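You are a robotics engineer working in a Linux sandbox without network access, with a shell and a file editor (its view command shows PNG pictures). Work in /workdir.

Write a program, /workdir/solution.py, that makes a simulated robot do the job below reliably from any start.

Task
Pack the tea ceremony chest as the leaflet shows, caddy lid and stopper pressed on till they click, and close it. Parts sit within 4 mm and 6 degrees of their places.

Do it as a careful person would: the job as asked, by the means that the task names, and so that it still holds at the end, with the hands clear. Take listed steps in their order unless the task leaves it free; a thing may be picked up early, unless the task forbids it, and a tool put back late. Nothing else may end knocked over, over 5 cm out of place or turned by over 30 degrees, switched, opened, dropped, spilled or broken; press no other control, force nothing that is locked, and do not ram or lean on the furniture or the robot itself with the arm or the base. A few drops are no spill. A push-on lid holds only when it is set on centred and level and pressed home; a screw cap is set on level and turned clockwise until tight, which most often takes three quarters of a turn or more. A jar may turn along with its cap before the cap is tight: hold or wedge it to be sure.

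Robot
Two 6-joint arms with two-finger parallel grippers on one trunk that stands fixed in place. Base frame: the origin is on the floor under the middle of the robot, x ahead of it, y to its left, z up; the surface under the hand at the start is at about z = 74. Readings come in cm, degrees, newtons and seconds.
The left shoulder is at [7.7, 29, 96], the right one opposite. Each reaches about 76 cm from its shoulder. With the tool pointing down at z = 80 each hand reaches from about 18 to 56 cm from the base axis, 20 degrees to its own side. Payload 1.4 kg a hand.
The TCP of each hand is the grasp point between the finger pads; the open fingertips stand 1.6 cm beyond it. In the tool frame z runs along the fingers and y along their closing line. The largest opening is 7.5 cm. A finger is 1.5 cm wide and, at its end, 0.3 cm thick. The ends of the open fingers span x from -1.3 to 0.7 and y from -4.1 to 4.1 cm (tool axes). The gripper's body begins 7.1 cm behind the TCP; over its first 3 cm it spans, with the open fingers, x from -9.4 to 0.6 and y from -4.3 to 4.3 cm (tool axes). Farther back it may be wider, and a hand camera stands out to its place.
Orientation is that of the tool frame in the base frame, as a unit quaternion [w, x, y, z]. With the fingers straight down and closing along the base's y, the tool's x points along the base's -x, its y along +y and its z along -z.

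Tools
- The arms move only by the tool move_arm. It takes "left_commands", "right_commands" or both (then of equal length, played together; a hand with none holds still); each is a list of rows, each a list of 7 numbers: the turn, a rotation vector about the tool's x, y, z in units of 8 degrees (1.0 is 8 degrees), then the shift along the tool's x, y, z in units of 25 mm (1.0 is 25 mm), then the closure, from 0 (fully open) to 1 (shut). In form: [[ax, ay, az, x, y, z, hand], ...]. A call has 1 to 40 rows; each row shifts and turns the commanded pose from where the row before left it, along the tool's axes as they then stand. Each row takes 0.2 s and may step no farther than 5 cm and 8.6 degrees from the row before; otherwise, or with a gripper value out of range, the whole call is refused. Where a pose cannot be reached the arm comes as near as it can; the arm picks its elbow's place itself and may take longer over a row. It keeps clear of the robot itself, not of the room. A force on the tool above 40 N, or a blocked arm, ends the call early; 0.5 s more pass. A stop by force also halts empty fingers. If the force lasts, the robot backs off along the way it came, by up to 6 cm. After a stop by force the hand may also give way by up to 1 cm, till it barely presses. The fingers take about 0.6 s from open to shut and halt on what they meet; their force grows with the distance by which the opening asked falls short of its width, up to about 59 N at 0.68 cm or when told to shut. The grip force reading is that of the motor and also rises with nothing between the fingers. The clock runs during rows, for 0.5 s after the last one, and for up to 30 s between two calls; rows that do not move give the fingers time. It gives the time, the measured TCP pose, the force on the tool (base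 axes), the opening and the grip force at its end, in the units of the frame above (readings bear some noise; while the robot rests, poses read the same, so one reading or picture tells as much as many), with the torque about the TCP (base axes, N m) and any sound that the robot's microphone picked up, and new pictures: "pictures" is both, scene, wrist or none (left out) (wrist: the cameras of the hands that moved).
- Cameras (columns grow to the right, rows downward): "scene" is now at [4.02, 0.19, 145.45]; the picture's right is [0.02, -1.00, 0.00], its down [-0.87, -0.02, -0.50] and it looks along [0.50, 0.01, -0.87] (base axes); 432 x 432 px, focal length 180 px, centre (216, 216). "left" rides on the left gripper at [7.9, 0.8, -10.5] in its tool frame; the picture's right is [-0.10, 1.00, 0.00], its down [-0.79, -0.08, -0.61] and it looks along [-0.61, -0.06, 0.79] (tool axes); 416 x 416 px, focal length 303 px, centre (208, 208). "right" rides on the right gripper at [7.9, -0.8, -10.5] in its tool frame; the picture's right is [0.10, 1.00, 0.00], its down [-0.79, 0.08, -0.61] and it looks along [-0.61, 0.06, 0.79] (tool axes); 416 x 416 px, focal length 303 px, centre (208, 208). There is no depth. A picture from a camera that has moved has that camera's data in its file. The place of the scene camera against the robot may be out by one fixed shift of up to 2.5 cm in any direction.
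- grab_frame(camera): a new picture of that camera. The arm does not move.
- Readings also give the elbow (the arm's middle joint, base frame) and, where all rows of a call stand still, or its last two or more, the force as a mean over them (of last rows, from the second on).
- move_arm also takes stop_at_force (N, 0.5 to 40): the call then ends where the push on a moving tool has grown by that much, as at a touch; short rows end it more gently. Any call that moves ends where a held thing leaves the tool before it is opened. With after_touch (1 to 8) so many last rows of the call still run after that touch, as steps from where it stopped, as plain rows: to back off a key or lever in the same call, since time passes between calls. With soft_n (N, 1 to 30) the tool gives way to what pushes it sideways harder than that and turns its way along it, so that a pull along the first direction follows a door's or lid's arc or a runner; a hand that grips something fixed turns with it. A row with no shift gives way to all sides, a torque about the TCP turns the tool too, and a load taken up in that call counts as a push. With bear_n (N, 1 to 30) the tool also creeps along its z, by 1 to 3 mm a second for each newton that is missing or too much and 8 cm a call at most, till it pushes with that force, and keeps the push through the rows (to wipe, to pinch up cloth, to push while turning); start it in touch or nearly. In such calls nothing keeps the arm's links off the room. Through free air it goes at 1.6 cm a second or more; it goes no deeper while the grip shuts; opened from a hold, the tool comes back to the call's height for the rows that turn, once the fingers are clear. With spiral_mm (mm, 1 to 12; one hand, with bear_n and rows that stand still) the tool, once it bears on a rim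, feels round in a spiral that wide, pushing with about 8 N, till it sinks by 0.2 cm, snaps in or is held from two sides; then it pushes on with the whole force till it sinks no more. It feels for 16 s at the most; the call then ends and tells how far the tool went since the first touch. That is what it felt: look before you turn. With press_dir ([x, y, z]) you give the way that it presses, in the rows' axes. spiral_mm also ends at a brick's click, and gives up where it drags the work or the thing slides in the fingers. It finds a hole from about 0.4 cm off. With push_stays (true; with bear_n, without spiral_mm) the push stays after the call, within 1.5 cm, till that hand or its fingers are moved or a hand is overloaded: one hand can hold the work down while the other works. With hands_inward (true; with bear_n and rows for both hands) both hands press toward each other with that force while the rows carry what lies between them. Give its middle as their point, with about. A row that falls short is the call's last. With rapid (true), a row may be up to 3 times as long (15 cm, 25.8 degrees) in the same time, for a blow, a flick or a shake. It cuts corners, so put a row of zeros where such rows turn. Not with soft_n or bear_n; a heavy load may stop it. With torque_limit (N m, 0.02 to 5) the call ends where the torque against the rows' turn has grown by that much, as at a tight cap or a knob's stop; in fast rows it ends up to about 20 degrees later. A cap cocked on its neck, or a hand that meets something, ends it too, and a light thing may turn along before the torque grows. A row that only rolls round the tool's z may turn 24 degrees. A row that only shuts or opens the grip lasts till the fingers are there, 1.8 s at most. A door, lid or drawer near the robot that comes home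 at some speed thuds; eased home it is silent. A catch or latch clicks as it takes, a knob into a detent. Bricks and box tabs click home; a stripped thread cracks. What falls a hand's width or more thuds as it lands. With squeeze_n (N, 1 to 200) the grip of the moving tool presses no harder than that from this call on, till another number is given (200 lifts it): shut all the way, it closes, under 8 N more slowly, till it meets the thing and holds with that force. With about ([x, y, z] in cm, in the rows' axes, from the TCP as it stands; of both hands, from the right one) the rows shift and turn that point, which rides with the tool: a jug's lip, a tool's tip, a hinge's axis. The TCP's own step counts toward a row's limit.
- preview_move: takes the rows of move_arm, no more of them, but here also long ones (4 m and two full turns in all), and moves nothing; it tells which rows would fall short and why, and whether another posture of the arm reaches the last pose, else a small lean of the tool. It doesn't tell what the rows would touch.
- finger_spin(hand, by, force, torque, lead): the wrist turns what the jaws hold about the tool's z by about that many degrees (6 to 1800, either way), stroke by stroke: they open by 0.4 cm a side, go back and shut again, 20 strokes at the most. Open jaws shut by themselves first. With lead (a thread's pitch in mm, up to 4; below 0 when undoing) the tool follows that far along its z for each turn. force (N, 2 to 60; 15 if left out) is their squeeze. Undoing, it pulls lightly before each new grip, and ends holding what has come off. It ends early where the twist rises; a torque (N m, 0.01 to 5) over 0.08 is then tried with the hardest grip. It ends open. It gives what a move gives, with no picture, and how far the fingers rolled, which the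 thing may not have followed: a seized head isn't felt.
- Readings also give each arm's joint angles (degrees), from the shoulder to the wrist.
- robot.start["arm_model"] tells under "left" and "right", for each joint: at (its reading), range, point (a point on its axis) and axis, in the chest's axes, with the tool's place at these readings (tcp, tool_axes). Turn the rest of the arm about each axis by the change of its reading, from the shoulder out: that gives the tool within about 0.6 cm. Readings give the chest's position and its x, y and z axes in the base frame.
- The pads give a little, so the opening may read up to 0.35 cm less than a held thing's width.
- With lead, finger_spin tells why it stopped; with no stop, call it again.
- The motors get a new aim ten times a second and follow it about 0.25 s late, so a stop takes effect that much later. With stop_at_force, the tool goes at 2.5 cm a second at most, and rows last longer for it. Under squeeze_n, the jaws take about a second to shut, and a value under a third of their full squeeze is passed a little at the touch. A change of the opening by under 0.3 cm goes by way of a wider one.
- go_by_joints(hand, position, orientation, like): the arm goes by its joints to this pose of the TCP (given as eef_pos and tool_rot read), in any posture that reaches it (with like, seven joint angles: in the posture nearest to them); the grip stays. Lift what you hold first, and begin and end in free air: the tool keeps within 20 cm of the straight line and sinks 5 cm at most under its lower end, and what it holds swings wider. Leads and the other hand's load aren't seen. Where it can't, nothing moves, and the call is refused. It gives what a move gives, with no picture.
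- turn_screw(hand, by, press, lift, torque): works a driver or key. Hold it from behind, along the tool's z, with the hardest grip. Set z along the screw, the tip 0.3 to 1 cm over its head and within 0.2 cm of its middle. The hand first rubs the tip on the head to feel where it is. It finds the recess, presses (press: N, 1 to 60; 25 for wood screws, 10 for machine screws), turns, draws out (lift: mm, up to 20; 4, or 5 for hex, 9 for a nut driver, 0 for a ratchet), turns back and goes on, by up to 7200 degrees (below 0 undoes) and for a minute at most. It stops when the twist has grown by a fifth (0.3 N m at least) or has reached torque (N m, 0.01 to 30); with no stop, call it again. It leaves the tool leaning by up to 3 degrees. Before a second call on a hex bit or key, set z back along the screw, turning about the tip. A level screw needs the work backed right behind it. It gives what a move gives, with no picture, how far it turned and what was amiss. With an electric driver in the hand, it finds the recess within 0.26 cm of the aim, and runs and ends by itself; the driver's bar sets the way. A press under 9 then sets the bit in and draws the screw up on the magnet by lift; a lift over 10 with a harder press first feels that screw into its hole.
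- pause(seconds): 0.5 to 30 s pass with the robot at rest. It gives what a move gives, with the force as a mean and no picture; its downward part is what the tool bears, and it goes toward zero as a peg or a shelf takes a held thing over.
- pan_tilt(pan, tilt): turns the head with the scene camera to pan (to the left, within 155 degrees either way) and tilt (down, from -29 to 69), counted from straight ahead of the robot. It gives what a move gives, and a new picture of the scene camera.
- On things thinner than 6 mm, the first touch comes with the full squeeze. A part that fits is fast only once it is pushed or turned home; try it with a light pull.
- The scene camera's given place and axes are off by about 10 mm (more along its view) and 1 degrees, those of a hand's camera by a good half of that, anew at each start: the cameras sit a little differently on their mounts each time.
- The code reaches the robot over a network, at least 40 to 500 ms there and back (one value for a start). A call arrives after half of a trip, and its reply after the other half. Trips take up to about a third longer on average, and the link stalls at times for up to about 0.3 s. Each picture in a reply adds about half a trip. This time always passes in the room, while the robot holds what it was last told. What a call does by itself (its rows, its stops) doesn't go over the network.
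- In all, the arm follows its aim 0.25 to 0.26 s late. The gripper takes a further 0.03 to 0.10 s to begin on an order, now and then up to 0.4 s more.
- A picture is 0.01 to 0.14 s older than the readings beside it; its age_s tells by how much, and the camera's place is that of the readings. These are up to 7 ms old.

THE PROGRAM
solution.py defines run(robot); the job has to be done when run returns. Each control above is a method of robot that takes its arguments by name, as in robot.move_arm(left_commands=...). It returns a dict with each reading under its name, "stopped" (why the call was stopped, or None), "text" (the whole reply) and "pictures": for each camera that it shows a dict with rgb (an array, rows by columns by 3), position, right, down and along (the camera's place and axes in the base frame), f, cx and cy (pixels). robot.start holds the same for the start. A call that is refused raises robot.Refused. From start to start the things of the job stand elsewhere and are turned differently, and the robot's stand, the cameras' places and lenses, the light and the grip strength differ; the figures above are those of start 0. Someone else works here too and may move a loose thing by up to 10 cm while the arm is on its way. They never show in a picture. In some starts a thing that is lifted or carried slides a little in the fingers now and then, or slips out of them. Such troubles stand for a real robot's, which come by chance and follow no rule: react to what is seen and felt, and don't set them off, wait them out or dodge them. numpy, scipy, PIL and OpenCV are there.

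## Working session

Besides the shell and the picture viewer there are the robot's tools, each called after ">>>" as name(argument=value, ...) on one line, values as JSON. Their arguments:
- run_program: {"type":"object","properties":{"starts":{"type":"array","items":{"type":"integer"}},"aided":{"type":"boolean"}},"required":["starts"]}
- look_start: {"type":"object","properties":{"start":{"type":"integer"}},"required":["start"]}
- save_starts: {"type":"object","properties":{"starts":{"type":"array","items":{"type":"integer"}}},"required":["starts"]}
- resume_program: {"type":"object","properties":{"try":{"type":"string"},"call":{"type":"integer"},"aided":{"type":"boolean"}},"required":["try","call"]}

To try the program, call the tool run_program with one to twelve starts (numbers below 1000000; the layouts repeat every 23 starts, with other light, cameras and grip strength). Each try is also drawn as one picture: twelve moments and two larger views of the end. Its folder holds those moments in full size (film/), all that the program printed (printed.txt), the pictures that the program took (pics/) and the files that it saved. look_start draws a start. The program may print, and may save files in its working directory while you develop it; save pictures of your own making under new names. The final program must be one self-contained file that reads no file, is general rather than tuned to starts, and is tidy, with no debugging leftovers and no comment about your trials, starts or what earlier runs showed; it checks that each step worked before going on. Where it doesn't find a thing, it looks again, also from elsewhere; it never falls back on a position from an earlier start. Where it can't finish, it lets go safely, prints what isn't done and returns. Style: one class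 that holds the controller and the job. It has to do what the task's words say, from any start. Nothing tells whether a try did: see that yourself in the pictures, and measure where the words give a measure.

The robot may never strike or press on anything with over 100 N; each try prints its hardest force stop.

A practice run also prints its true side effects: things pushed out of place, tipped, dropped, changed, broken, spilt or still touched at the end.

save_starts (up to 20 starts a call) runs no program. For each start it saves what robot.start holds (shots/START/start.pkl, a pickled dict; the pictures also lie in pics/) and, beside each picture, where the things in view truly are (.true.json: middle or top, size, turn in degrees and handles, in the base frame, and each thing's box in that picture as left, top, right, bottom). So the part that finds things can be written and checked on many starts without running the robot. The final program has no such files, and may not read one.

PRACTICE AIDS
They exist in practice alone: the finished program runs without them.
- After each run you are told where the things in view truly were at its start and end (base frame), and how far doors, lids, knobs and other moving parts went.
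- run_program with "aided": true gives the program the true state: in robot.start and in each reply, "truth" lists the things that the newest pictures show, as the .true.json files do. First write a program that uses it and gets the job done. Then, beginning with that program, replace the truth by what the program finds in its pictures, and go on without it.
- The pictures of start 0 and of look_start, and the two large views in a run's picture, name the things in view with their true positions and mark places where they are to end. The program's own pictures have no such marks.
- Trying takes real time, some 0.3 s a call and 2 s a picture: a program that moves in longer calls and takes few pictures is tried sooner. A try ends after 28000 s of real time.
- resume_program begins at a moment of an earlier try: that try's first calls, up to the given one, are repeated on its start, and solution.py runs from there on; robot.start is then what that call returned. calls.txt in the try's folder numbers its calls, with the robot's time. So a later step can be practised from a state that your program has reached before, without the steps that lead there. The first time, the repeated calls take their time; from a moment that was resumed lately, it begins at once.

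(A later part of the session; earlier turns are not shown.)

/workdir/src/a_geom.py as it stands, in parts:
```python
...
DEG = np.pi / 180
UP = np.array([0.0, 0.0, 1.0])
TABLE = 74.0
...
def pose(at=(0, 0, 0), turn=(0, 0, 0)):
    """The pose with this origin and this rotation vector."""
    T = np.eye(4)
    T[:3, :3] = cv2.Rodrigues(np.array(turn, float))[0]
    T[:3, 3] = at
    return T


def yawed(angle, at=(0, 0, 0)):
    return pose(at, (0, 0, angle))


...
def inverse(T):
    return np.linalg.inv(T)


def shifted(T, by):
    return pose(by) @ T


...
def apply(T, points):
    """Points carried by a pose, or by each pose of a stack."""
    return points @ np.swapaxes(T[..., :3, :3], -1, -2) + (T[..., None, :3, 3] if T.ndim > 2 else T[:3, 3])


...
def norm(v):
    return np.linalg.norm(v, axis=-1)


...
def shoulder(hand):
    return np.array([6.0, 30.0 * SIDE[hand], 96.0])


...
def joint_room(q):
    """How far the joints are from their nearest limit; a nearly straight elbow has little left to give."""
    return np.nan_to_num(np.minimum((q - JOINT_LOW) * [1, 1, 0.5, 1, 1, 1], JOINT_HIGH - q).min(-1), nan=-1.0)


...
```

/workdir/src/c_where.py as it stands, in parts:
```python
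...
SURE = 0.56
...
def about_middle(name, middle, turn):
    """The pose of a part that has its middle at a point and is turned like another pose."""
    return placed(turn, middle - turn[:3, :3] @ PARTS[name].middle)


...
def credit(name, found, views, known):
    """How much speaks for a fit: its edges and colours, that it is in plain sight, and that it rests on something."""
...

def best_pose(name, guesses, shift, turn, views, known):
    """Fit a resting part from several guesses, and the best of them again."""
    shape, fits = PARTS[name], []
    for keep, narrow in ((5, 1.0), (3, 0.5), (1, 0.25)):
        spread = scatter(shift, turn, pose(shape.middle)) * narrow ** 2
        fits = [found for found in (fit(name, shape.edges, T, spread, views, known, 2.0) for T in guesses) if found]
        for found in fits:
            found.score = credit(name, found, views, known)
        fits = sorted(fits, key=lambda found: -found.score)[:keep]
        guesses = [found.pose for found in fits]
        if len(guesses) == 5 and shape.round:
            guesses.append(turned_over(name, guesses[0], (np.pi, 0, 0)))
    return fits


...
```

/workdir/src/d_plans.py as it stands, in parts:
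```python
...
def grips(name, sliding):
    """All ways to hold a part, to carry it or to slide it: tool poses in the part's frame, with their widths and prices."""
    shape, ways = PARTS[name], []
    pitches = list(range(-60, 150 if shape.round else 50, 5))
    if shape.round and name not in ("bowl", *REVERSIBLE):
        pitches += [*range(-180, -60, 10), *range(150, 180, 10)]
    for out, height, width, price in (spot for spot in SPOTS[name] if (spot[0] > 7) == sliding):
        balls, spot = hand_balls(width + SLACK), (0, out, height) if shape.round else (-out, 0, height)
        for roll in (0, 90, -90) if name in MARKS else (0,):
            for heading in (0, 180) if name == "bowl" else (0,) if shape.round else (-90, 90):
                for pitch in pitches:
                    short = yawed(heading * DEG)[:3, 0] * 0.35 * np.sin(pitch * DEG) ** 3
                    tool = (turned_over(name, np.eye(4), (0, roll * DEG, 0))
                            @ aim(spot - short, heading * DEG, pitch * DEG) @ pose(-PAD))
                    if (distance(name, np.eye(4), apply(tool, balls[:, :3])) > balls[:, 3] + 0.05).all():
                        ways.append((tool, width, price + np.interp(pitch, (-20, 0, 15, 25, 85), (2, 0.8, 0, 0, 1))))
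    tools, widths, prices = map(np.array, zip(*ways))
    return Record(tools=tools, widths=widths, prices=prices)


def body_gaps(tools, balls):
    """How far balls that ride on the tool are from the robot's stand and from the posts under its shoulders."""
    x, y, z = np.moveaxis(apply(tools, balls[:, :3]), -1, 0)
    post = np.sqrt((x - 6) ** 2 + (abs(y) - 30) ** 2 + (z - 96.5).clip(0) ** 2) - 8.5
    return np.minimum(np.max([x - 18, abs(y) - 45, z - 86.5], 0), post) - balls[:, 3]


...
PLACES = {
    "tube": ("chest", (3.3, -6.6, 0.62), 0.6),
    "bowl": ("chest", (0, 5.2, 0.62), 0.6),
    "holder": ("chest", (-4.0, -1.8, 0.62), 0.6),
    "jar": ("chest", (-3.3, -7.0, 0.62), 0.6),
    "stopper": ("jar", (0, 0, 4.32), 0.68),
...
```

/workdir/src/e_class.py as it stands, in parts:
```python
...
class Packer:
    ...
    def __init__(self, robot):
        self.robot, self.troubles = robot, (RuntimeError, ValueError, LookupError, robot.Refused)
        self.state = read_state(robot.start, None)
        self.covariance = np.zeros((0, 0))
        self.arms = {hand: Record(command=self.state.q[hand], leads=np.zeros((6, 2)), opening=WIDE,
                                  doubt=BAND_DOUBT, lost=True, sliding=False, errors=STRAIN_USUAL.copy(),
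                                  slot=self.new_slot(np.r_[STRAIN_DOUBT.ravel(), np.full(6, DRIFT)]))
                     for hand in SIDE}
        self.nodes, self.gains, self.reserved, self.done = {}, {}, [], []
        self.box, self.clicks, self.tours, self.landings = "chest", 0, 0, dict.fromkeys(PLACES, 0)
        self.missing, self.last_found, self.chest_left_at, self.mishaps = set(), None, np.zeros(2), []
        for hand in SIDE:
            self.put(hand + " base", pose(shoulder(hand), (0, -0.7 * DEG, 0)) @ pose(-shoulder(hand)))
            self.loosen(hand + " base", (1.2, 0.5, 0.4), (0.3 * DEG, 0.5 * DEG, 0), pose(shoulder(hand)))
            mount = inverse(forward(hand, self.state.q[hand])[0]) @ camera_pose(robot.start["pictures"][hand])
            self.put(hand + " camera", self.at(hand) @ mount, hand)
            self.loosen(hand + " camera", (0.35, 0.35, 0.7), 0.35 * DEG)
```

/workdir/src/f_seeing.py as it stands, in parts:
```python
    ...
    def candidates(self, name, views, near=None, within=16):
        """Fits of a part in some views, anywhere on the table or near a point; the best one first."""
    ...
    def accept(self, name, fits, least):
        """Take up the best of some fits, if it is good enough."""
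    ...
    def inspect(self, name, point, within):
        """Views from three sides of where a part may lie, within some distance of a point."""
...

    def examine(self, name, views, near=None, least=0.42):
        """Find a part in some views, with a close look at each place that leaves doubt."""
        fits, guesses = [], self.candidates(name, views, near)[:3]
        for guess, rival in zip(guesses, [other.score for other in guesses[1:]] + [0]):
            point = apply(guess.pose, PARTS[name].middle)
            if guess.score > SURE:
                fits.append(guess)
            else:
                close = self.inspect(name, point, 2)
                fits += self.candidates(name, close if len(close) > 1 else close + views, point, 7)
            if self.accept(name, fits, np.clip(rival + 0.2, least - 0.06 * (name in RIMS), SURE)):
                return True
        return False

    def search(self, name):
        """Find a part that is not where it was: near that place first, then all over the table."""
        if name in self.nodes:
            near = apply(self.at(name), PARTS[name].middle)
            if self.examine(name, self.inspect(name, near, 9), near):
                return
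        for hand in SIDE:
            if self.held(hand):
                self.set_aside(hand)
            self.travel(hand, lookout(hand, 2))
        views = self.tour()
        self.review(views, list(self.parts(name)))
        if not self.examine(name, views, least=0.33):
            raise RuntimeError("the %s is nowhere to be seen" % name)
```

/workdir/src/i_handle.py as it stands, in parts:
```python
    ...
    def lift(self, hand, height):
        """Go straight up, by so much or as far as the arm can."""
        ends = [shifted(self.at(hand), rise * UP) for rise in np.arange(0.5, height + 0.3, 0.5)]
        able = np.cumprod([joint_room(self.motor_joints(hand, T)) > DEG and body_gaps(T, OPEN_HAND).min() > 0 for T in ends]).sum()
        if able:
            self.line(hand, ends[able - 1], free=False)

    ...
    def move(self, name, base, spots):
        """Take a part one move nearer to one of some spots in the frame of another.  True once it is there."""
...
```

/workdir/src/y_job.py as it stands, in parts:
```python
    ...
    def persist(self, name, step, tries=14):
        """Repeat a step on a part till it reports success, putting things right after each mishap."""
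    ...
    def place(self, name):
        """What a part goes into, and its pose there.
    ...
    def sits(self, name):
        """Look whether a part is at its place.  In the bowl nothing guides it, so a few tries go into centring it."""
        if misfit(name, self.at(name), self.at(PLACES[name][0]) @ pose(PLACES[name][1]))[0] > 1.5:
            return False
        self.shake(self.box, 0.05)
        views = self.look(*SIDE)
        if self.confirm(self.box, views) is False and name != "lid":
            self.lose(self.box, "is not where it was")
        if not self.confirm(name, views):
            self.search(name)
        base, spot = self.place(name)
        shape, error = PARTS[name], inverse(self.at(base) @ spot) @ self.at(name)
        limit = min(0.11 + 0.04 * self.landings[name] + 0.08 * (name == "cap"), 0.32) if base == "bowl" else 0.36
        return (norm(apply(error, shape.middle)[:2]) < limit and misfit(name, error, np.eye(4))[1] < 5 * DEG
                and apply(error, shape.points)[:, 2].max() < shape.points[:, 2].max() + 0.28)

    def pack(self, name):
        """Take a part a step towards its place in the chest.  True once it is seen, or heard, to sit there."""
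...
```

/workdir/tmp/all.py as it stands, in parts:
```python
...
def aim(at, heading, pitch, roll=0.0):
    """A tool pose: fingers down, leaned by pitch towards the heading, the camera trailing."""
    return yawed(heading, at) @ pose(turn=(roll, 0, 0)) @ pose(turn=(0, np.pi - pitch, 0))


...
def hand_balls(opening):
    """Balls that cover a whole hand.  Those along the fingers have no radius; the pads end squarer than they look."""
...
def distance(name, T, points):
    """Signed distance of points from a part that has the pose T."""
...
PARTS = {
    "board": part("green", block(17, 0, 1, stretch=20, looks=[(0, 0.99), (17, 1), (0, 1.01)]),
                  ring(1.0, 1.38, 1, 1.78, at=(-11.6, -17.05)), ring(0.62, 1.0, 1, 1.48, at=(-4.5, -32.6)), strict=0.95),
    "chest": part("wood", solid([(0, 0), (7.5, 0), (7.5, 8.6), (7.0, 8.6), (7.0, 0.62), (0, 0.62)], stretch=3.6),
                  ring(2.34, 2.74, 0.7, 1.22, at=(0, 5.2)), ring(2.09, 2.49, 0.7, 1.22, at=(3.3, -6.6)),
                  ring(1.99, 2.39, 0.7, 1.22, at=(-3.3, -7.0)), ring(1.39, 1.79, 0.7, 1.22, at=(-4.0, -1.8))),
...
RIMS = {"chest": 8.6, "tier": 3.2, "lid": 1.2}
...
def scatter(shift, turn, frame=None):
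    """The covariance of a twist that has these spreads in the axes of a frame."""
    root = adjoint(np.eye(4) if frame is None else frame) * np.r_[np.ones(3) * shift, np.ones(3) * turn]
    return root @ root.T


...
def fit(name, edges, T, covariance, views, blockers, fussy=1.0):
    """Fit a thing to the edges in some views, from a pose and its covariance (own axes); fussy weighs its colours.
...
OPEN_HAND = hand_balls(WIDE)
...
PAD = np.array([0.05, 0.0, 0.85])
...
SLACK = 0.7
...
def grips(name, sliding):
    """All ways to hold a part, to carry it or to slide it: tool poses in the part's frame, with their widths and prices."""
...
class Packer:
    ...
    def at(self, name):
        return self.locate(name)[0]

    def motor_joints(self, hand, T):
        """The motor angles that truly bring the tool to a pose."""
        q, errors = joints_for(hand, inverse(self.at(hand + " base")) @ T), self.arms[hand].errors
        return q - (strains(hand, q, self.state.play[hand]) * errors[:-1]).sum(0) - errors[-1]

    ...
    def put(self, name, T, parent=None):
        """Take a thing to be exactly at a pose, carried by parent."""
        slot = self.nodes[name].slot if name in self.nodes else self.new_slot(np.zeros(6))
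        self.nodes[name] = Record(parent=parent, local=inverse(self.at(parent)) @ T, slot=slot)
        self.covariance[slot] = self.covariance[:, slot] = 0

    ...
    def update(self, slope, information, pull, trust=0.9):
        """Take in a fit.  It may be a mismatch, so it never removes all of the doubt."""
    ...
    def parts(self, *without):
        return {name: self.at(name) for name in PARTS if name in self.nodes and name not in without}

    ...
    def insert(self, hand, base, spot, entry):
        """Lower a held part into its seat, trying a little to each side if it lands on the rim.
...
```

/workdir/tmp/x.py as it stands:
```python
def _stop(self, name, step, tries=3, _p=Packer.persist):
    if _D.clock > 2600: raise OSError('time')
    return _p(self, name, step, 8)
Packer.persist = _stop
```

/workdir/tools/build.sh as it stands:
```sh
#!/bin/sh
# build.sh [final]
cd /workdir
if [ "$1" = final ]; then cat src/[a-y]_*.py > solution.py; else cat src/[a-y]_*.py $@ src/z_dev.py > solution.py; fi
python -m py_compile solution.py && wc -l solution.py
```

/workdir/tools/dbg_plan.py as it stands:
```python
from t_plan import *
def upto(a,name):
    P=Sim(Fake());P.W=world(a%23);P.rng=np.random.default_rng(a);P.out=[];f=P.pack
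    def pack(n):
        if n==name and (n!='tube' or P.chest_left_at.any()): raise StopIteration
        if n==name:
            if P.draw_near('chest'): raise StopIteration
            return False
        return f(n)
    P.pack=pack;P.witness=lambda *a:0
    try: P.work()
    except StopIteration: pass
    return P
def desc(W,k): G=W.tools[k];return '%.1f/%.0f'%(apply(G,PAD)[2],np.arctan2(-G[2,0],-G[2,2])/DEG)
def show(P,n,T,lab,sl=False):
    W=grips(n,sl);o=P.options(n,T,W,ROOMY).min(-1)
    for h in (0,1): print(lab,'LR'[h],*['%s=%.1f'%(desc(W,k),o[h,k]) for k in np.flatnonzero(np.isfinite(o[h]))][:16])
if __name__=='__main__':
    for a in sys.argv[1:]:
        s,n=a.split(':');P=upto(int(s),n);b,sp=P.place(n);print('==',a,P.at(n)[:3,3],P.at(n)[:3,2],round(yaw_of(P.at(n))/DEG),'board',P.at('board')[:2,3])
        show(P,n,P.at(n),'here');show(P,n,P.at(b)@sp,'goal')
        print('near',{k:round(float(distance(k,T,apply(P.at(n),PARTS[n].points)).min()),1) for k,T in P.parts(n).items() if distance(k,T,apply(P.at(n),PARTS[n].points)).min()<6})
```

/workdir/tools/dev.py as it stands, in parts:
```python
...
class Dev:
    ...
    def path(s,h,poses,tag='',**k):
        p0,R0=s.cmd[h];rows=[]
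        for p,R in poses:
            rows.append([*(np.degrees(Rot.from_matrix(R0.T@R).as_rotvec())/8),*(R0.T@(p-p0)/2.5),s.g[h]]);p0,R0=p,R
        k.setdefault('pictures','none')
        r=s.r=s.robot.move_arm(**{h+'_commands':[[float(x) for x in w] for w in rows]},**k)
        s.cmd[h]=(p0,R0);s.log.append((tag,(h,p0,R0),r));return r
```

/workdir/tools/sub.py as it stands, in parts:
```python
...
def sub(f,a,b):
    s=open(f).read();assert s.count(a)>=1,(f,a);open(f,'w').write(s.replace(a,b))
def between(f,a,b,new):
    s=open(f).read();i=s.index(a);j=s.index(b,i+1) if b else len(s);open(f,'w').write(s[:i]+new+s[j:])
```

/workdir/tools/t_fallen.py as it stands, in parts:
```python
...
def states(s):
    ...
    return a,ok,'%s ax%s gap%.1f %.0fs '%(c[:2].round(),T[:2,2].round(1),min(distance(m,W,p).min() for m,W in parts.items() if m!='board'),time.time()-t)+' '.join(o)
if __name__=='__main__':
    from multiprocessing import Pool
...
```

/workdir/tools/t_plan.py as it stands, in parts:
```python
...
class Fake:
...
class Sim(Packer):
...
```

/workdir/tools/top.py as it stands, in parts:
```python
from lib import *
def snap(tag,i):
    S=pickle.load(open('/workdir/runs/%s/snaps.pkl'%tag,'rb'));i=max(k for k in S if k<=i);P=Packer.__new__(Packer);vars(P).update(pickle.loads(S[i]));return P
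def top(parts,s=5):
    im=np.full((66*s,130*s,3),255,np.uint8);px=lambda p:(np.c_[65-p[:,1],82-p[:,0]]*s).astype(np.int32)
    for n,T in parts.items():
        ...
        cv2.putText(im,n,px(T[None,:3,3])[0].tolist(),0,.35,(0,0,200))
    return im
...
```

```bash
cd /workdir/src; PYTHONPATH=../tools python - <<'E'
from sub import *
f='y_job.py'
sub(f,'0.04 * self.landings[name] +','0.04 * len(self.aims[name][1:]) +')
sub(f,'''        base, spot = self.place(name)
        self.landings[name] += self.move(name, base, [spot])
        return False
''','''        base, spot = self.place(name)
        miss = (inverse(self.at(base)) @ self.at(name) - spot)[:3, 3] * (1, 1, 0)
        aim_off = (self.aims[name][-1] - 0.4 * miss) * (base == "bowl" and norm(miss) < 1)
        if self.move(name, base, [shifted(spot, aim_off)]):
            self.aims[name].append(aim_off)
        return False
''')
sub('e_class.py','''        self.box, self.clicks, self.tours, self.landings = "chest", 0, 0, dict.fromkeys(PLACES, 0)
''','''        self.box, self.clicks, self.tours, self.aims = "chest", 0, 0, {name: [np.zeros(3)] for name in PLACES}
''')
f='f_seeing.py'
between(f,'''    def examine(self''','''    def search(self''','''    def look_closer(self, name, guess, views, enough):
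        """Fits of a part in close views of a guess.  Far from the board these may disagree; then each counts alone."""
        point = apply(guess.pose, PARTS[name].middle)
        close = self.inspect(name, point, 2)
        fits = self.candidates(name, close if len(close) > 1 else close + views, point, 7)
        if PARTS[name].round and len(close) > 1 and all(found.score < enough for found in fits):
            fits += [Record(pose=found.pose, score=0.8 * lone_credit(name, found.pose, close, self.parts(name)))
                     for found in (guess, *fits[:1])]
        return fits

    def examine(self, name, views, near=None, least=0.42):
        """Find a part in some views, with a close look at each place that leaves doubt."""
        fits, guesses = [], self.candidates(name, views, near)[:3]
        for guess, rival in zip(guesses, [other.score for other in guesses[1:]] + [0]):
            enough = np.clip(rival + 0.2, least - 0.06 * (name in RIMS), SURE)
            fits += [guess] if guess.score > SURE else self.look_closer(name, guess, views, enough)
            if self.accept(name, fits, enough):
                return True
        return False

''')
sub('c_where.py','''def best_pose(''','''def lone_credit(name, T, views, known):
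    """The mean credit of a part near a pose, fitted to each view by itself."""
    fits = [fit(name, PARTS[name].edges, T, scatter(0.35, DEG), [view], known, 2.0) for view in views]
    return np.mean([credit(name, found, [view], known) if found else 0 for found, view in zip(fits, views)])


def best_pose(''')
sub('d_plans.py','''                    short = yawed(heading * DEG)[:3, 0] * 0.35 * np.sin(pitch * DEG) ** 3
''','''                    short = yawed(heading * DEG)[:3, 0] * (-1.5 if name == "bowl" else 0.35) * np.sin(pitch * DEG) ** 3
''')
sub('i_handle.py','''        able = np.cumprod([joint_room(self.motor_joints(hand, T)) > DEG and body_gaps(T, OPEN_HAND).min() > 0 for T in ends]).sum()
''','''        angles = [self.motor_joints(hand, T) for T in ends]
        able = np.cumprod([joint_room(q) > DEG and q[2] > STRETCHED and body_gaps(T, OPEN_HAND).min() > 0
                           for q, T in zip(angles, ends)]).sum()
''')
sub('a_geom.py','''WRIST = ''','''# With the elbow straighter than this, the joints' friction reads as a great force on the tool.
STRETCHED = 32 * DEG
WRIST = ''')
E
grep -n "def scatter" -A6 *.py; grep -n "examine\|look_closer" *.py; cd ../tools; cat > t_far.py <<'E'
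from t_fallen import *
def case(a):
    s,n,tilt,yaw,r=a;P=Sim(Fake());vars(P).update(pickle.loads(states(s)[n]));P.aims={k:[np.zeros(3)] for k in PLACES};P.out=[];sh=PARTS[n]
    lib.print=lambda *x:P.out.append('!'+' '.join(map(str,x))[14:50])
    c=shoulder('right')+r*yawed(-8*DEG)[:3,0];T=about_middle(n,c,yawed(yaw*DEG)@pose(turn=(0,tilt*DEG,0)));T=shifted(T,UP*(TABLE-apply(T,sh.points)[:,2].min()))
    P.put(n,T,'board')
    try: P.persist(n,P.pack,5)
    except RuntimeError: return 'X'
    return 'R' if 'RAKE' in P.out else str(sum(':' in x for x in P.out))
if __name__=='__main__':
    from multiprocessing import Pool
    R=[66,68,70,72,74,76];states(0)
    for a in sys.argv[1:]:
        n,*t=a.split(':');t=list(map(int,t))+[0,0];print(a,R[0],*Pool(2).map(case,[(0,n,t[0],t[1],r) for r in R],1),flush=True)
E
time python t_far.py bowl pad caddy cap tube jar whisk linen stopper holder
```

```text
c_vision.py:10:def scatter(shift, turn, frame=None):
c_vision.py-11-    """The covariance of a twist that has these spreads in the axes of a frame."""
c_vision.py-12-    root = adjoint(np.eye(4) if frame is None else frame) * np.r_[np.ones(3) * shift, np.ones(3) * turn]
c_vision.py-13-    return root @ root.T
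c_vision.py-14-
c_vision.py-15-
c_vision.py-16-FIT_FLOOR = scatter(0.02, 0.1 * DEG)
f_seeing.py:192:            if name not in self.nodes and not self.examine(name, views):
f_seeing.py:222:    def look_closer(self, name, guess, views, enough):
f_seeing.py:232:    def examine(self, name, views, near=None, least=0.42):
f_seeing.py:237:            fits += [guess] if guess.score > SURE else self.look_closer(name, guess, views, enough)
f_seeing.py:246:            if self.examine(name, self.inspect(name, near, 9), near):
f_seeing.py:254:        if not self.examine(name, views, least=0.33):
bowl 66 1 R R X X X
pad 66 2 2 2 R R X
caddy 66 1 1 2 R R X
cap 66 1 1 1 R R X
tube 66 1 1 2 2 2 X
jar 66 2 2 2 2 2 X
whisk 66 1 1 1 2 2 X
linen 66 1 1 1 1 2 X
stopper 66 1 1 2 R R X
holder 66 2 2 2 2 R X
real	3m32.667s
user	5m21.317s
sys	0m9.689s
```

```bash
cd /workdir/tools; cat blk.py; cat > /tmp/a.py <<'E'
import sys; sys.path.insert(0,'/workdir/tools')
from t_fallen import *
from dbg_plan import desc
W=grips('bowl',False);print([desc(W,k) for k in range(len(W.tools))])
for pitch in range(30,75,5):
  o=[]
  for sh in (0.35,0,-.5,-1,-1.5,-2,-2.5):
    balls=hand_balls(.45+SLACK);short=A([1,0,0])*sh*np.sin(pitch*DEG)**3;tool=aim(A([0,4.55,4.7])-short,0,pitch*DEG)@pose(-PAD)
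    d=distance('bowl',np.eye(4),apply(tool,balls[:,:3]))-balls[:,3];o.append('%.2f%s'%(d.min(),balls[d.argmin(),:3].round(1)))
  print(pitch,*o)
E
python /tmp/a.py | sed 's/  */ /g'
```

```text
from top import *
for a in sys.argv[1:]:
    tag,i,h,n=a.split(':');i=int(i);P=snap(tag,i);l=load(tag);j=max(k for k in range(i) if l[k][0]=='grab_frame');print('==',a)
    for k in [j-1,*range(j+1,i+1)]:
        c,kw,r=l[k];P.note(r);rows=kw.get(h+'_commands');t={SH.get(x['name']):x for x in r.get('truth') or []}.get(n)
        print(k,apply(P.at(h),PAD),'q',(P.state.q[h]/DEG).round(1),'F',r[h+'_wrist_force'],rows and (P.at(h)[:3,:3]@A(rows)[:,3:6].sum(0)*2.5).round(2).tolist(),t and t['centre'])
    B=hand_balls(P.state.opening[h]);pts=apply(P.at(h),B[:,:3]);o={m:distance(m,T,pts)-B[:,3] for m,T in P.parts().items()};o['table']=pts[:,2]-74-B[:,3];o['body']=body_gaps(P.at(h),B)
    print('  open',P.state.opening[h],*['%s %.2f %s'%(m,d.min(),B[d.argmin(),:3].round(1)) for m,d in o.items() if d.min()<1.5],'armgap %.1f'%P.arm_gap(h,[P.state.q[h]]))
    B=P.body(h)[:-len(HAND_BALLS)];print('  links',*['%s %.1f #%d'%(m,d.min(),d.argmin()) for m,d in {m:distance(m,T,B[:,:3])-B[:,3] for m,T in P.parts().items()}.items() if d.min()<3])
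['4.7/-5', '4.7/0', '4.7/5', '4.7/10', '4.7/15', '4.7/20', '4.7/25', '4.7/30', '4.7/35', '4.7/40', '4.7/45', '4.7/-5', '4.7/0', '4.7/5', '4.7/10', '4.7/15', '4.7/20', '4.7/25', '4.7/30', '4.7/35', '4.7/40', '4.7/45']
30 0.23[-0.7 -0.6 1.6] 0.23[-0.7 -0.6 1.6] 0.20[-0.7 -0.6 1.6] 0.20[-0.7 -0.6 1.6] 0.17[-0.7 -0.6 1.6] 0.15[-0.7 -0.6 1.6] 0.15[-0.7 -0.6 1.6]
35 0.23[ 0.7 -0.6 -0.3] 0.23[-0.7 -0.6 1.6] 0.20[-0.7 -0.6 1.6] 0.17[-0.7 -0.6 1.6] 0.15[-0.7 -0.6 1.6] 0.12[-0.7 -0.6 1.6] 0.08[-0.7 -0.6 1.6]
40 0.17[ 0.7 -0.6 -1. ] 0.21[ 0.7 -0.6 -1. ] 0.19[-0.7 -0.6 1.6] 0.16[-0.7 -0.6 1.6] 0.12[-0.7 -0.6 1.6] 0.08[-0.7 -0.6 1.6] 0.03[-0.7 -0.6 1.6]
45 0.05[ 0.7 -0.6 -1. ] 0.10[ 0.7 -0.6 -1. ] 0.18[ 0.7 -0.6 -1. ] 0.15[-0.7 -0.6 1.6] 0.08[-0.7 -0.6 1.6] 0.00[-0.7 -0.6 1.6] -0.08[-0.7 -0.6 1.6]
50 -0.03[ 0.7 -0.6 -1. ] 0.05[ 0.7 -0.6 -1. ] 0.15[ 0.7 -0.6 -1. ] 0.10[-0.7 -0.6 1.6] 0.03[-0.7 -0.6 1.6] -0.08[-0.7 -0.6 1.6] -0.17[-0.7 -0.6 1.6]
55 -0.06[ 0.7 -0.6 -1. ] 0.00[ 0.7 -0.6 -1. ] 0.04[ 0.7 -0.7 -1.7] 0.08[-0.7 -0.6 1.6] -0.01[-0.7 -0.6 1.6] -0.13[-0.7 -0.6 1.6] -0.15[-0.7 -0.7 1.6]
60 -0.12[ 0.7 -0.6 -1. ] -0.14[ 0.7 -0.7 -1.7] -0.08[ 0.7 -0.7 -1.7] 0.08[-0.7 -0.6 1.6] -0.05[-0.7 -0.6 1.6] -0.17[-0.7 -0.6 1.6] -0.16[ 0.6 -0.6 1.6]
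65 -0.15[ 0.7 -0.6 -1. ] -0.10[ 0.7 -0.7 -1.7] -0.10[ 0.7 -0.7 -1.7] -0.13[ 0.7 -0.7 -2.4] -0.12[-0.7 -0.6 1.6] -0.20[-0.7 -0.7 1.6] -0.20[ 0.6 -0.7 1.6]
70 -0.17[ 0.7 -0.6 -1. ] -0.08[ 0.7 -2. -3.1] -0.10[ 0.7 -0.7 -1.7] -0.19[ 0.7 -0.7 -2.4] -0.15[-0.7 -0.6 1.6] -0.18[-0. -0.7 1.6] -0.18[-0. -0.6 1. ]
```

```bash
cd /workdir/src; sed -i 's/(-1.5 if name == "bowl" else 0.35)/(-0.95 if name == "bowl" else 0.35)/' d_plans.py; cd ../tools; time python t_far.py bowl tube:90:0 tube:90:180 tube:90:90 whisk:96:0 whisk:96:90 jar:90:0 jar:90:90 caddy:85:0 caddy:85:90 linen:90:90 stopper:90:0 stopper:90:90
```

```text
bowl 66 1 1 1 2 X X
tube:90:0 66 3 3 3 3 X X
tube:90:180 66 2 2 2 2 2 X
tube:90:90 66 3 3 3 3 R X
whisk:96:0 66 3 3 3 3 4 X
whisk:96:90 66 3 3 3 3 3 X
jar:90:0 66 3 3 3 3 X X
jar:90:90 66 2 2 2 2 2 3
Still running in the background as job /tmp/bash_jobs.1000/396577289b16 (pid 11080).
```

```bash
cat /tmp/bash_jobs.1000/396577289b16/stdout; ps aux | grep t_far | head -5
```

```text
bowl 66 1 1 1 2 X X
tube:90:0 66 3 3 3 3 X X
tube:90:180 66 2 2 2 2 2 X
tube:90:90 66 3 3 3 3 R X
whisk:96:0 66 3 3 3 3 4 X
whisk:96:90 66 3 3 3 3 3 X
jar:90:0 66 3 3 3 3 X X
jar:90:90 66 2 2 2 2 2 3
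caddy:85:0 66 2 2 2 R R X
caddy:85:90 66 2 2 2 2 R X
linen:90:90 66 2 2 2 R R X
stopper:90:0 66 3 X X X X X
agent    11369  0.0  0.0   4320  2668 ?        S    11:34   0:00 grep t_far
```

```bash
kill -- -$(cat /tmp/bash_jobs.1000/396577289b16/pid); cd /workdir; tools/build.sh tmp/x.py
```

```text
2408 solution.py
```

>>> run_program(starts=[38,44,46,47,49,50,51,52,53,57,59,62], aided=true)

```text
start 38: the program ran to its end; ended at 1405 s after 944 calls; force stops 0; side effects: none; picture: runs/031_start38/film.png
truly, at the start (base frame, cm): tea chest middle [58.0, 7.0, 79.3], turned -90.0 degrees; matcha bowl middle [56.3, -12.5, 77.8], turned -90.0 degrees; purple pad middle [54.6, -34.1, 74.4], turned -154.0 degrees; red caddy middle [46.6, -17.6, 76.6], turned 65.0 degrees; black tube middle [34.7, -32.5, 76.9], turned -46.0 degrees; bamboo whisk middle [72.7, -26.3, 75.2], turned 98.0 degrees; blue sweets jar middle [47.4, -34.3, 75.9], turned -180.0 degrees; pink holder middle [38.3, 21.5, 77.0], turned -16.0 degrees; linen roll middle [63.4, -18.1, 78.0], turned 83.0 degrees; upper tier middle [58.0, 32.2, 76.6], turned -90.0 degrees; scoop case middle [46.1, 44.3, 75.8], turned -94.0 degrees; folded hand fan middle [38.0, 33.0, 75.8], turned -90.0 degrees; chest lid middle [40.0, 7.0, 76.3], turned -90.0 degrees; caddy lid middle [31.7, -16.4, 75.8], turned -164.0 degrees; straw stopper middle [38.9, -20.6, 76.1], turned -94.0 degrees; green work board middle [49.5, 7.0, 74.9], turned -90.0 degrees
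truly, at the end (base frame, cm): tea chest middle [41.4, 3.5, 79.3], turned -90.0 degrees; upper tier middle [41.5, 3.5, 84.6], turned 90.0 degrees; chest lid middle [41.6, 3.6, 86.9], turned -90.0 degrees; green work board middle [49.5, 7.0, 74.9], turned -90.0 degrees
Trying again: the chest is not where it was
Trying again: the whisk is blocked from this side
The chest is packed and closed.
calls 945 real 2636 cpu 230

start 44: the program ran to its end; ended at 1322 s after 780 calls; force stops 0; side effects: none; picture: runs/031_start44/film.png
truly, at the start (base frame, cm): tea chest middle [58.0, -3.0, 79.3], turned -90.0 degrees; matcha bowl middle [69.3, -30.7, 76.8], turned 99.0 degrees; purple pad middle [56.2, -19.4, 75.4], turned 89.0 degrees; red caddy middle [45.8, -20.0, 76.6], turned -90.0 degrees; black tube middle [56.3, -33.0, 77.5], turned 32.0 degrees; bamboo whisk middle [43.3, -45.2, 77.4], turned 138.0 degrees; blue sweets jar middle [33.6, -27.4, 77.5], turned 57.0 degrees; pink holder middle [32.9, 21.2, 77.0], turned 69.0 degrees; linen roll middle [62.2, -20.9, 78.0], turned 78.0 degrees; upper tier middle [58.0, 22.2, 76.6], turned -90.0 degrees; scoop case middle [45.5, 24.5, 75.8], turned -90.0 degrees; folded hand fan middle [39.8, 20.6, 75.8], turned 106.0 degrees; chest lid middle [40.0, -3.0, 76.3], turned -90.0 degrees; caddy lid middle [59.9, -50.9, 75.0], turned 94.0 degrees; straw stopper middle [41.7, -39.2, 76.1], turned -33.0 degrees
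truly, at the end (base frame, cm): tea chest middle [40.3, -1.2, 79.3], turned -91.0 degrees; upper tier middle [40.3, -1.3, 84.6], turned -91.0 degrees; chest lid middle [40.3, -1.3, 86.9], turned -91.0 degrees; green work board middle [49.5, -3.0, 74.9], turned -90.0 degrees
The chest is packed and closed.
calls 781 real 2421 cpu 154

start 46: the program ran to its end; ended at 1526 s after 828 calls; force stops 0; side effects: none; picture: runs/031_start46/film.png
truly, at the start (base frame, cm): tea chest middle [53.0, 2.0, 79.3], turned -90.0 degrees; matcha bowl middle [50.7, -19.8, 77.8], turned -92.0 degrees; purple pad middle [61.2, -28.2, 75.4], turned -44.0 degrees; red caddy middle [35.5, -21.2, 76.6], turned -111.0 degrees; black tube middle [36.3, -37.4, 76.9], turned 83.0 degrees; bamboo whisk middle [30.2, -30.0, 78.4], turned -21.0 degrees; blue sweets jar middle [27.6, -19.4, 77.5], turned 174.0 degrees; pink holder middle [26.1, 27.4, 76.0], turned -70.0 degrees; linen roll middle [52.1, -37.2, 77.0], turned 94.0 degrees; upper tier middle [53.0, 27.2, 76.6], turned -90.0 degrees; scoop case middle [38.1, 36.6, 75.8], turned 78.0 degrees; folded hand fan middle [33.0, 28.0, 75.8], turned -90.0 degrees; chest lid middle [35.0, 2.0, 76.3], turned -90.0 degrees; caddy lid middle [44.8, -36.5, 75.6], turned 123.0 degrees; straw stopper middle [63.8, -33.7, 75.1], turned -162.0 degrees; green work board middle [44.5, 2.0, 74.9], turned -90.0 degrees
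truly, at the end (base frame, cm): tea chest middle [38.2, -0.9, 79.3], turned -89.0 degrees; upper tier middle [38.3, -0.9, 84.6], turned -90.0 degrees; chest lid middle [38.3, -0.9, 86.9], turned -90.0 degrees; green work board middle [44.5, 2.0, 74.9], turned -90.0 degrees
Trying again: an arm was stopped on its way
Trying again: the lid slipped out of the fingers
The chest is packed and closed.
calls 829 real 2723 cpu 168

start 47: the program ran to its end; ended at 1271 s after 683 calls; force stops 0; side effects: none; picture: runs/031_start47/film.png
truly, at the start (base frame, cm): tea chest middle [53.0, 2.0, 79.3], turned -90.0 degrees; matcha bowl middle [54.5, -22.0, 77.8], turned 12.0 degrees; purple pad middle [73.3, -24.2, 74.4], turned -113.0 degrees; red caddy middle [38.5, -16.0, 76.6], turned 174.0 degrees; black tube middle [59.0, -37.7, 76.5], turned 31.0 degrees; bamboo whisk middle [43.9, -41.2, 77.4], turned 89.0 degrees; blue sweets jar middle [44.3, -28.7, 77.5], turned 37.0 degrees; pink holder middle [30.7, 21.3, 77.0], turned 38.0 degrees; linen roll middle [31.7, -32.3, 78.0], turned 39.0 degrees; upper tier middle [53.0, 27.2, 76.6], turned -90.0 degrees; scoop case middle [40.5, 29.5, 75.8], turned -90.0 degrees; folded hand fan middle [31.9, 35.1, 75.8], turned -99.0 degrees; chest lid middle [35.0, 2.0, 76.3], turned -90.0 degrees; caddy lid middle [26.8, -15.2, 75.8], turned 152.0 degrees; straw stopper middle [26.1, -35.7, 75.1], turned 127.0 degrees; green work board middle [44.5, 2.0, 74.9], turned -90.0 degrees
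truly, at the end (base frame, cm): tea chest middle [39.6, -1.0, 79.3], turned -90.0 degrees; upper tier middle [39.5, -1.1, 84.6], turned -90.0 degrees; chest lid middle [39.6, -1.1, 86.9], turned -90.0 degrees; green work board middle [44.5, 2.0, 74.9], turned -90.0 degrees
Trying again: the caddy is not where it was
Trying again: the cap is not where it was
The chest is packed and closed.
calls 684 real 2165 cpu 118

start 49: the program ran to its end; ended at 1087 s after 609 calls; force stops 0; side effects: none; picture: runs/031_start49/film.png
truly, at the start (base frame, cm): tea chest middle [53.0, 2.0, 79.3], turned -90.0 degrees; matcha bowl middle [51.3, -17.5, 77.8], turned -90.0 degrees; purple pad middle [52.0, -35.9, 75.1], turned -162.0 degrees; red caddy middle [40.8, -15.0, 76.6], turned -90.0 degrees; black tube middle [63.9, -24.5, 76.9], turned 168.0 degrees; bamboo whisk middle [42.4, -23.6, 78.4], turned 38.0 degrees; blue sweets jar middle [64.4, -34.0, 76.5], turned -64.0 degrees; pink holder middle [26.0, 24.4, 76.0], turned -152.0 degrees; linen roll middle [25.1, -29.2, 77.0], turned 155.0 degrees; upper tier middle [53.0, 27.2, 76.6], turned -90.0 degrees; scoop case middle [39.1, 35.3, 75.8], turned 83.0 degrees; folded hand fan middle [33.7, 37.8, 75.8], turned -91.0 degrees; chest lid middle [33.6, 2.8, 76.3], turned 90.0 degrees; caddy lid middle [29.6, -41.0, 75.0], turned -160.0 degrees; straw stopper middle [45.9, -40.9, 75.1], turned 151.0 degrees; green work board middle [44.5, 2.0, 74.9], turned -90.0 degrees
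truly, at the end (base frame, cm): tea chest middle [39.7, -0.1, 79.3], turned -90.0 degrees; upper tier middle [39.7, -0.2, 84.6], turned -90.0 degrees; chest lid middle [39.6, -0.2, 86.9], turned 90.0 degrees; green work board middle [44.5, 2.0, 74.9], turned -90.0 degrees
Trying again: the chest is not where it was
The chest is packed and closed.
calls 610 real 1863 cpu 110

start 50: the program ran to its end; ended at 874 s after 600 calls; force stops 0; side effects: none; picture: runs/031_start50/film.png
truly, at the start (base frame, cm): tea chest middle [52.6, 4.6, 79.3], turned -88.0 degrees; matcha bowl middle [41.2, -40.4, 76.8], turned 0.0 degrees; purple pad middle [50.6, -25.0, 75.4], turned 70.0 degrees; red caddy middle [41.0, -12.7, 76.6], turned -88.0 degrees; black tube middle [33.2, -23.7, 77.5], turned -147.0 degrees; bamboo whisk middle [56.7, -14.9, 78.4], turned -71.0 degrees; blue sweets jar middle [48.7, -15.3, 77.5], turned -86.0 degrees; pink holder middle [25.1, 19.8, 76.0], turned -29.0 degrees; linen roll middle [57.6, -22.7, 78.0], turned -177.0 degrees; upper tier middle [51.8, 29.8, 76.6], turned -88.0 degrees; scoop case middle [39.2, 31.7, 75.8], turned -88.0 degrees; folded hand fan middle [35.4, 31.8, 75.8], turned 96.0 degrees; chest lid middle [34.6, 4.1, 76.3], turned -88.0 degrees; caddy lid middle [62.5, -37.5, 75.0], turned -80.0 degrees; straw stopper middle [29.9, -30.8, 76.1], turned 174.0 degrees; green work board middle [44.1, 4.4, 74.9], turned -88.0 degrees
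truly, at the end (base frame, cm): tea chest middle [41.5, 2.0, 79.3], turned -87.0 degrees; upper tier middle [41.5, 2.0, 84.6], turned -87.0 degrees; chest lid middle [41.5, 1.9, 86.9], turned -87.0 degrees; green work board middle [44.1, 4.4, 74.9], turned -88.0 degrees
The chest is packed and closed.
calls 601 real 1728 cpu 161

start 51: the program ran to its end; ended at 1009 s after 746 calls; force stops 0; side effects: none; picture: runs/031_start51/film.png
truly, at the start (base frame, cm): tea chest middle [57.2, 9.5, 79.3], turned -89.0 degrees; matcha bowl middle [53.7, -9.0, 77.8], turned 8.0 degrees; purple pad middle [57.9, -26.5, 75.4], turned 12.0 degrees; red caddy middle [66.0, -40.5, 75.6], turned 48.0 degrees; black tube middle [48.6, -29.5, 77.0], turned -32.0 degrees; bamboo whisk middle [33.9, -26.0, 78.4], turned -164.0 degrees; blue sweets jar middle [39.5, -21.2, 77.5], turned 176.0 degrees; pink holder middle [32.0, 27.4, 77.0], turned -46.0 degrees; linen roll middle [54.0, -18.6, 78.0], turned -5.0 degrees; upper tier middle [56.6, 34.7, 76.6], turned -89.0 degrees; scoop case middle [44.1, 36.7, 75.8], turned -89.0 degrees; folded hand fan middle [36.6, 35.0, 75.8], turned -89.0 degrees; chest lid middle [39.2, 9.0, 76.3], turned -89.0 degrees; caddy lid middle [36.2, -34.2, 75.0], turned -140.0 degrees; green work board middle [48.7, 9.3, 74.9], turned -89.0 degrees
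truly, at the end (base frame, cm): tea chest middle [39.9, 6.6, 79.3], turned -87.0 degrees; upper tier middle [40.0, 6.5, 84.6], turned -88.0 degrees; chest lid middle [40.0, 6.5, 86.9], turned -88.0 degrees; green work board middle [48.7, 9.3, 74.9], turned -89.0 degrees
Trying again: the lid slipped out of the fingers
Trying again: the holder is not where it was
The chest is packed and closed.
calls 747 real 1944 cpu 132

start 52: the program ran to its end; ended at 905 s after 632 calls; force stops 0; side effects: none; picture: runs/031_start52/film.png
truly, at the start (base frame, cm): tea chest middle [58.0, -3.0, 79.3], turned -90.0 degrees; matcha bowl middle [45.0, -43.1, 76.8], turned -175.0 degrees; purple pad middle [74.7, -43.2, 74.4], turned -30.0 degrees; red caddy middle [32.8, -19.0, 76.6], turned -10.0 degrees; black tube middle [61.0, -36.6, 77.5], turned -28.0 degrees; bamboo whisk middle [56.6, -22.7, 78.4], turned 67.0 degrees; blue sweets jar middle [47.0, -18.3, 77.5], turned 131.0 degrees; pink holder middle [30.5, 23.5, 76.0], turned -127.0 degrees; linen roll middle [57.2, -43.4, 77.0], turned 148.0 degrees; upper tier middle [58.0, 22.2, 76.6], turned -90.0 degrees; scoop case middle [46.4, 27.4, 75.8], turned 85.0 degrees; folded hand fan middle [40.8, 18.3, 75.8], turned -80.0 degrees; chest lid middle [40.0, -3.0, 76.3], turned -90.0 degrees; caddy lid middle [45.8, -28.0, 76.0], turned -90.0 degrees; straw stopper middle [34.2, -25.0, 76.1], turned -85.0 degrees; green work board middle [49.5, -3.0, 74.9], turned -90.0 degrees
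truly, at the end (base frame, cm): tea chest middle [40.3, -3.2, 79.3], turned -91.0 degrees; upper tier middle [40.2, -3.3, 84.6], turned -91.0 degrees; chest lid middle [40.3, -3.3, 86.9], turned -91.0 degrees; green work board middle [49.5, -3.0, 74.9], turned -90.0 degrees
The chest is packed and closed.
calls 633 real 1760 cpu 132

start 53: the program ran to its end; ended at 970 s after 716 calls; force stops 0; side effects: none; picture: runs/031_start53/film.png
truly, at the start (base frame, cm): tea chest middle [53.0, 2.0, 79.3], turned -90.0 degrees; matcha bowl middle [55.7, -18.6, 77.8], turned -18.0 degrees; purple pad middle [62.6, -33.4, 75.1], turned 101.0 degrees; red caddy middle [38.7, -23.2, 76.6], turned -91.0 degrees; black tube middle [55.2, -32.6, 77.5], turned 94.0 degrees; bamboo whisk middle [25.7, -25.4, 77.4], turned -9.0 degrees; blue sweets jar middle [29.1, -18.9, 77.5], turned 172.0 degrees; pink holder middle [28.3, 33.9, 77.0], turned -53.0 degrees; linen roll middle [32.9, -29.9, 78.0], turned -105.0 degrees; upper tier middle [53.0, 27.2, 76.6], turned -90.0 degrees; scoop case middle [39.2, 38.7, 75.8], turned 70.0 degrees; folded hand fan middle [33.0, 28.0, 75.8], turned -90.0 degrees; chest lid middle [35.0, 2.0, 76.3], turned -90.0 degrees; caddy lid middle [41.1, -41.7, 75.0], turned 90.0 degrees; straw stopper middle [54.8, -40.5, 75.1], turned -151.0 degrees; green work board middle [44.5, 2.0, 74.9], turned -90.0 degrees
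truly, at the end (base frame, cm): tea chest middle [39.6, -0.9, 79.3], turned -90.0 degrees; upper tier middle [39.6, -0.9, 84.6], turned -90.0 degrees; chest lid middle [39.6, -1.0, 86.9], turned -90.0 degrees; green work board middle [44.5, 2.0, 74.9], turned -90.0 degrees
The chest is packed and closed.
calls 717 real 1822 cpu 115

start 57: the program ran to its end; ended at 1122 s after 690 calls; force stops 0; side effects: none; picture: runs/031_start57/film.png
truly, at the start (base frame, cm): tea chest middle [53.0, 2.0, 79.3], turned -90.0 degrees; matcha bowl middle [50.1, -17.5, 77.8], turned 106.0 degrees; purple pad middle [45.6, -40.9, 74.4], turned 66.0 degrees; red caddy middle [63.1, -27.1, 76.1], turned 46.0 degrees; black tube middle [31.5, -26.8, 77.5], turned 132.0 degrees; bamboo whisk middle [53.2, -41.5, 77.4], turned -123.0 degrees; blue sweets jar middle [38.8, -16.4, 77.5], turned -100.0 degrees; pink holder middle [38.2, 24.3, 77.0], turned -147.0 degrees; linen roll middle [25.2, -26.1, 77.0], turned 70.0 degrees; upper tier middle [53.0, 27.2, 76.6], turned -90.0 degrees; scoop case middle [38.8, 37.2, 75.8], turned 99.0 degrees; folded hand fan middle [30.1, 30.9, 75.8], turned -100.0 degrees; chest lid middle [35.0, 2.0, 76.3], turned -90.0 degrees; caddy lid middle [30.0, -36.1, 75.7], turned 139.0 degrees; straw stopper middle [43.8, -34.9, 76.1], turned 135.0 degrees; green work board middle [44.5, 2.0, 74.9], turned -90.0 degrees
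truly, at the end (base frame, cm): tea chest middle [39.6, -0.7, 79.3], turned -89.0 degrees; upper tier middle [39.6, -0.7, 84.6], turned -89.0 degrees; chest lid middle [39.5, -0.6, 86.9], turned -89.0 degrees; green work board middle [44.5, 2.0, 74.9], turned -90.0 degrees
Trying again: the lid is not where it was
The chest is packed and closed.
calls 691 real 2076 cpu 147

start 59: the program ran to its end; ended at 959 s after 694 calls; force stops 0; side effects: none; picture: runs/031_start59/film.png
truly, at the start (base frame, cm): tea chest middle [53.0, 2.0, 79.3], turned -90.0 degrees; matcha bowl middle [51.3, -17.5, 77.8], turned -90.0 degrees; purple pad middle [61.3, -25.1, 75.4], turned -166.0 degrees; red caddy middle [50.4, -27.5, 76.6], turned 82.0 degrees; black tube middle [63.2, -36.3, 76.9], turned -174.0 degrees; bamboo whisk middle [37.3, -36.7, 77.4], turned -38.0 degrees; blue sweets jar middle [34.3, -19.3, 77.5], turned 22.0 degrees; pink holder middle [39.6, 27.0, 77.0], turned 178.0 degrees; linen roll middle [26.1, -21.7, 77.0], turned -97.0 degrees; upper tier middle [53.0, 27.2, 76.6], turned -90.0 degrees; scoop case middle [39.7, 39.2, 75.8], turned -95.0 degrees; folded hand fan middle [31.2, 33.4, 75.8], turned -103.0 degrees; chest lid middle [35.0, 2.0, 76.3], turned -90.0 degrees; caddy lid middle [47.1, -43.1, 75.0], turned 10.0 degrees; straw stopper middle [37.7, -28.9, 76.1], turned 83.0 degrees; green work board middle [44.5, 2.0, 74.9], turned -90.0 degrees
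truly, at the end (base frame, cm): tea chest middle [40.7, -0.9, 79.3], turned -89.0 degrees; upper tier middle [40.7, -1.0, 84.6], turned 91.0 degrees; chest lid middle [40.6, -1.1, 86.9], turned -89.0 degrees; green work board middle [44.5, 2.0, 74.9], turned -90.0 degrees
Trying again: the tube is not where it was
Trying again: the cap is not where it was
The chest is packed and closed.
calls 695 real 1836 cpu 134

start 62: the program ran to its end; ended at 643 s after 348 calls; force stops 0; side effects: cha bowl is still touched; picture: runs/031_start62/film.png
truly, at the start (base frame, cm): tea chest middle [58.0, -3.0, 79.3], turned -90.0 degrees; matcha bowl middle [60.2, -22.1, 77.8], turned -55.0 degrees; purple pad middle [60.8, -43.5, 74.4], turned 179.0 degrees; red caddy middle [46.9, -19.0, 76.6], turned -54.0 degrees; black tube middle [43.7, -45.4, 76.5], turned 27.0 degrees; bamboo whisk middle [38.7, -27.2, 78.4], turned 119.0 degrees; blue sweets jar middle [34.3, -17.9, 77.5], turned -115.0 degrees; pink holder middle [46.0, 11.4, 77.0], turned -59.0 degrees; linen roll middle [54.4, -46.5, 77.0], turned -100.0 degrees; upper tier middle [58.0, 22.2, 76.6], turned -90.0 degrees; scoop case middle [45.5, 24.5, 75.8], turned -90.0 degrees; folded hand fan middle [36.8, 20.8, 75.8], turned 121.0 degrees; chest lid middle [40.0, -3.0, 76.3], turned -90.0 degrees; caddy lid middle [67.7, -40.5, 75.5], turned 157.0 degrees; straw stopper middle [56.8, -37.1, 76.1], turned -34.0 degrees
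truly, at the end (base frame, cm): tea chest middle [40.3, -2.4, 79.3], turned -90.0 degrees; black tube middle [43.6, -8.9, 78.1], turned 26.0 degrees; bamboo whisk middle [38.7, -27.2, 78.4], turned 119.0 degrees; linen roll middle [54.4, -46.5, 77.0], turned -100.0 degrees; upper tier middle [58.0, 22.2, 76.6], turned -90.0 degrees; scoop case middle [45.5, 24.5, 75.8], turned -90.0 degrees; folded hand fan middle [36.8, 20.8, 75.8], turned 121.0 degrees; chest lid middle [46.5, 51.9, 75.3], turned 45.0 degrees; caddy lid middle [67.7, -40.5, 75.5], turned 157.0 degrees; green work board middle [49.5, -3.0, 74.9], turned -90.0 degrees; tea ceremony chest leaflet middle [79.0, 0.3, 87.3], turned -93.0 degrees
Trying again: an arm was stopped on its way
Trying again: an arm was stopped on its way
Trying again: an arm was stopped on its way
Trying again: an arm was stopped on its way
Trying again: an arm was stopped on its way
Trying again: an arm was stopped on its way
Trying again: an arm was stopped on its way
Trying again: an arm was stopped on its way
Stopped: the pad could not be brought to its place.  Not done: pad, whisk, caddy, linen, cap, tier, fan, case, lid.
calls 349 real 1299 cpu 161
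```

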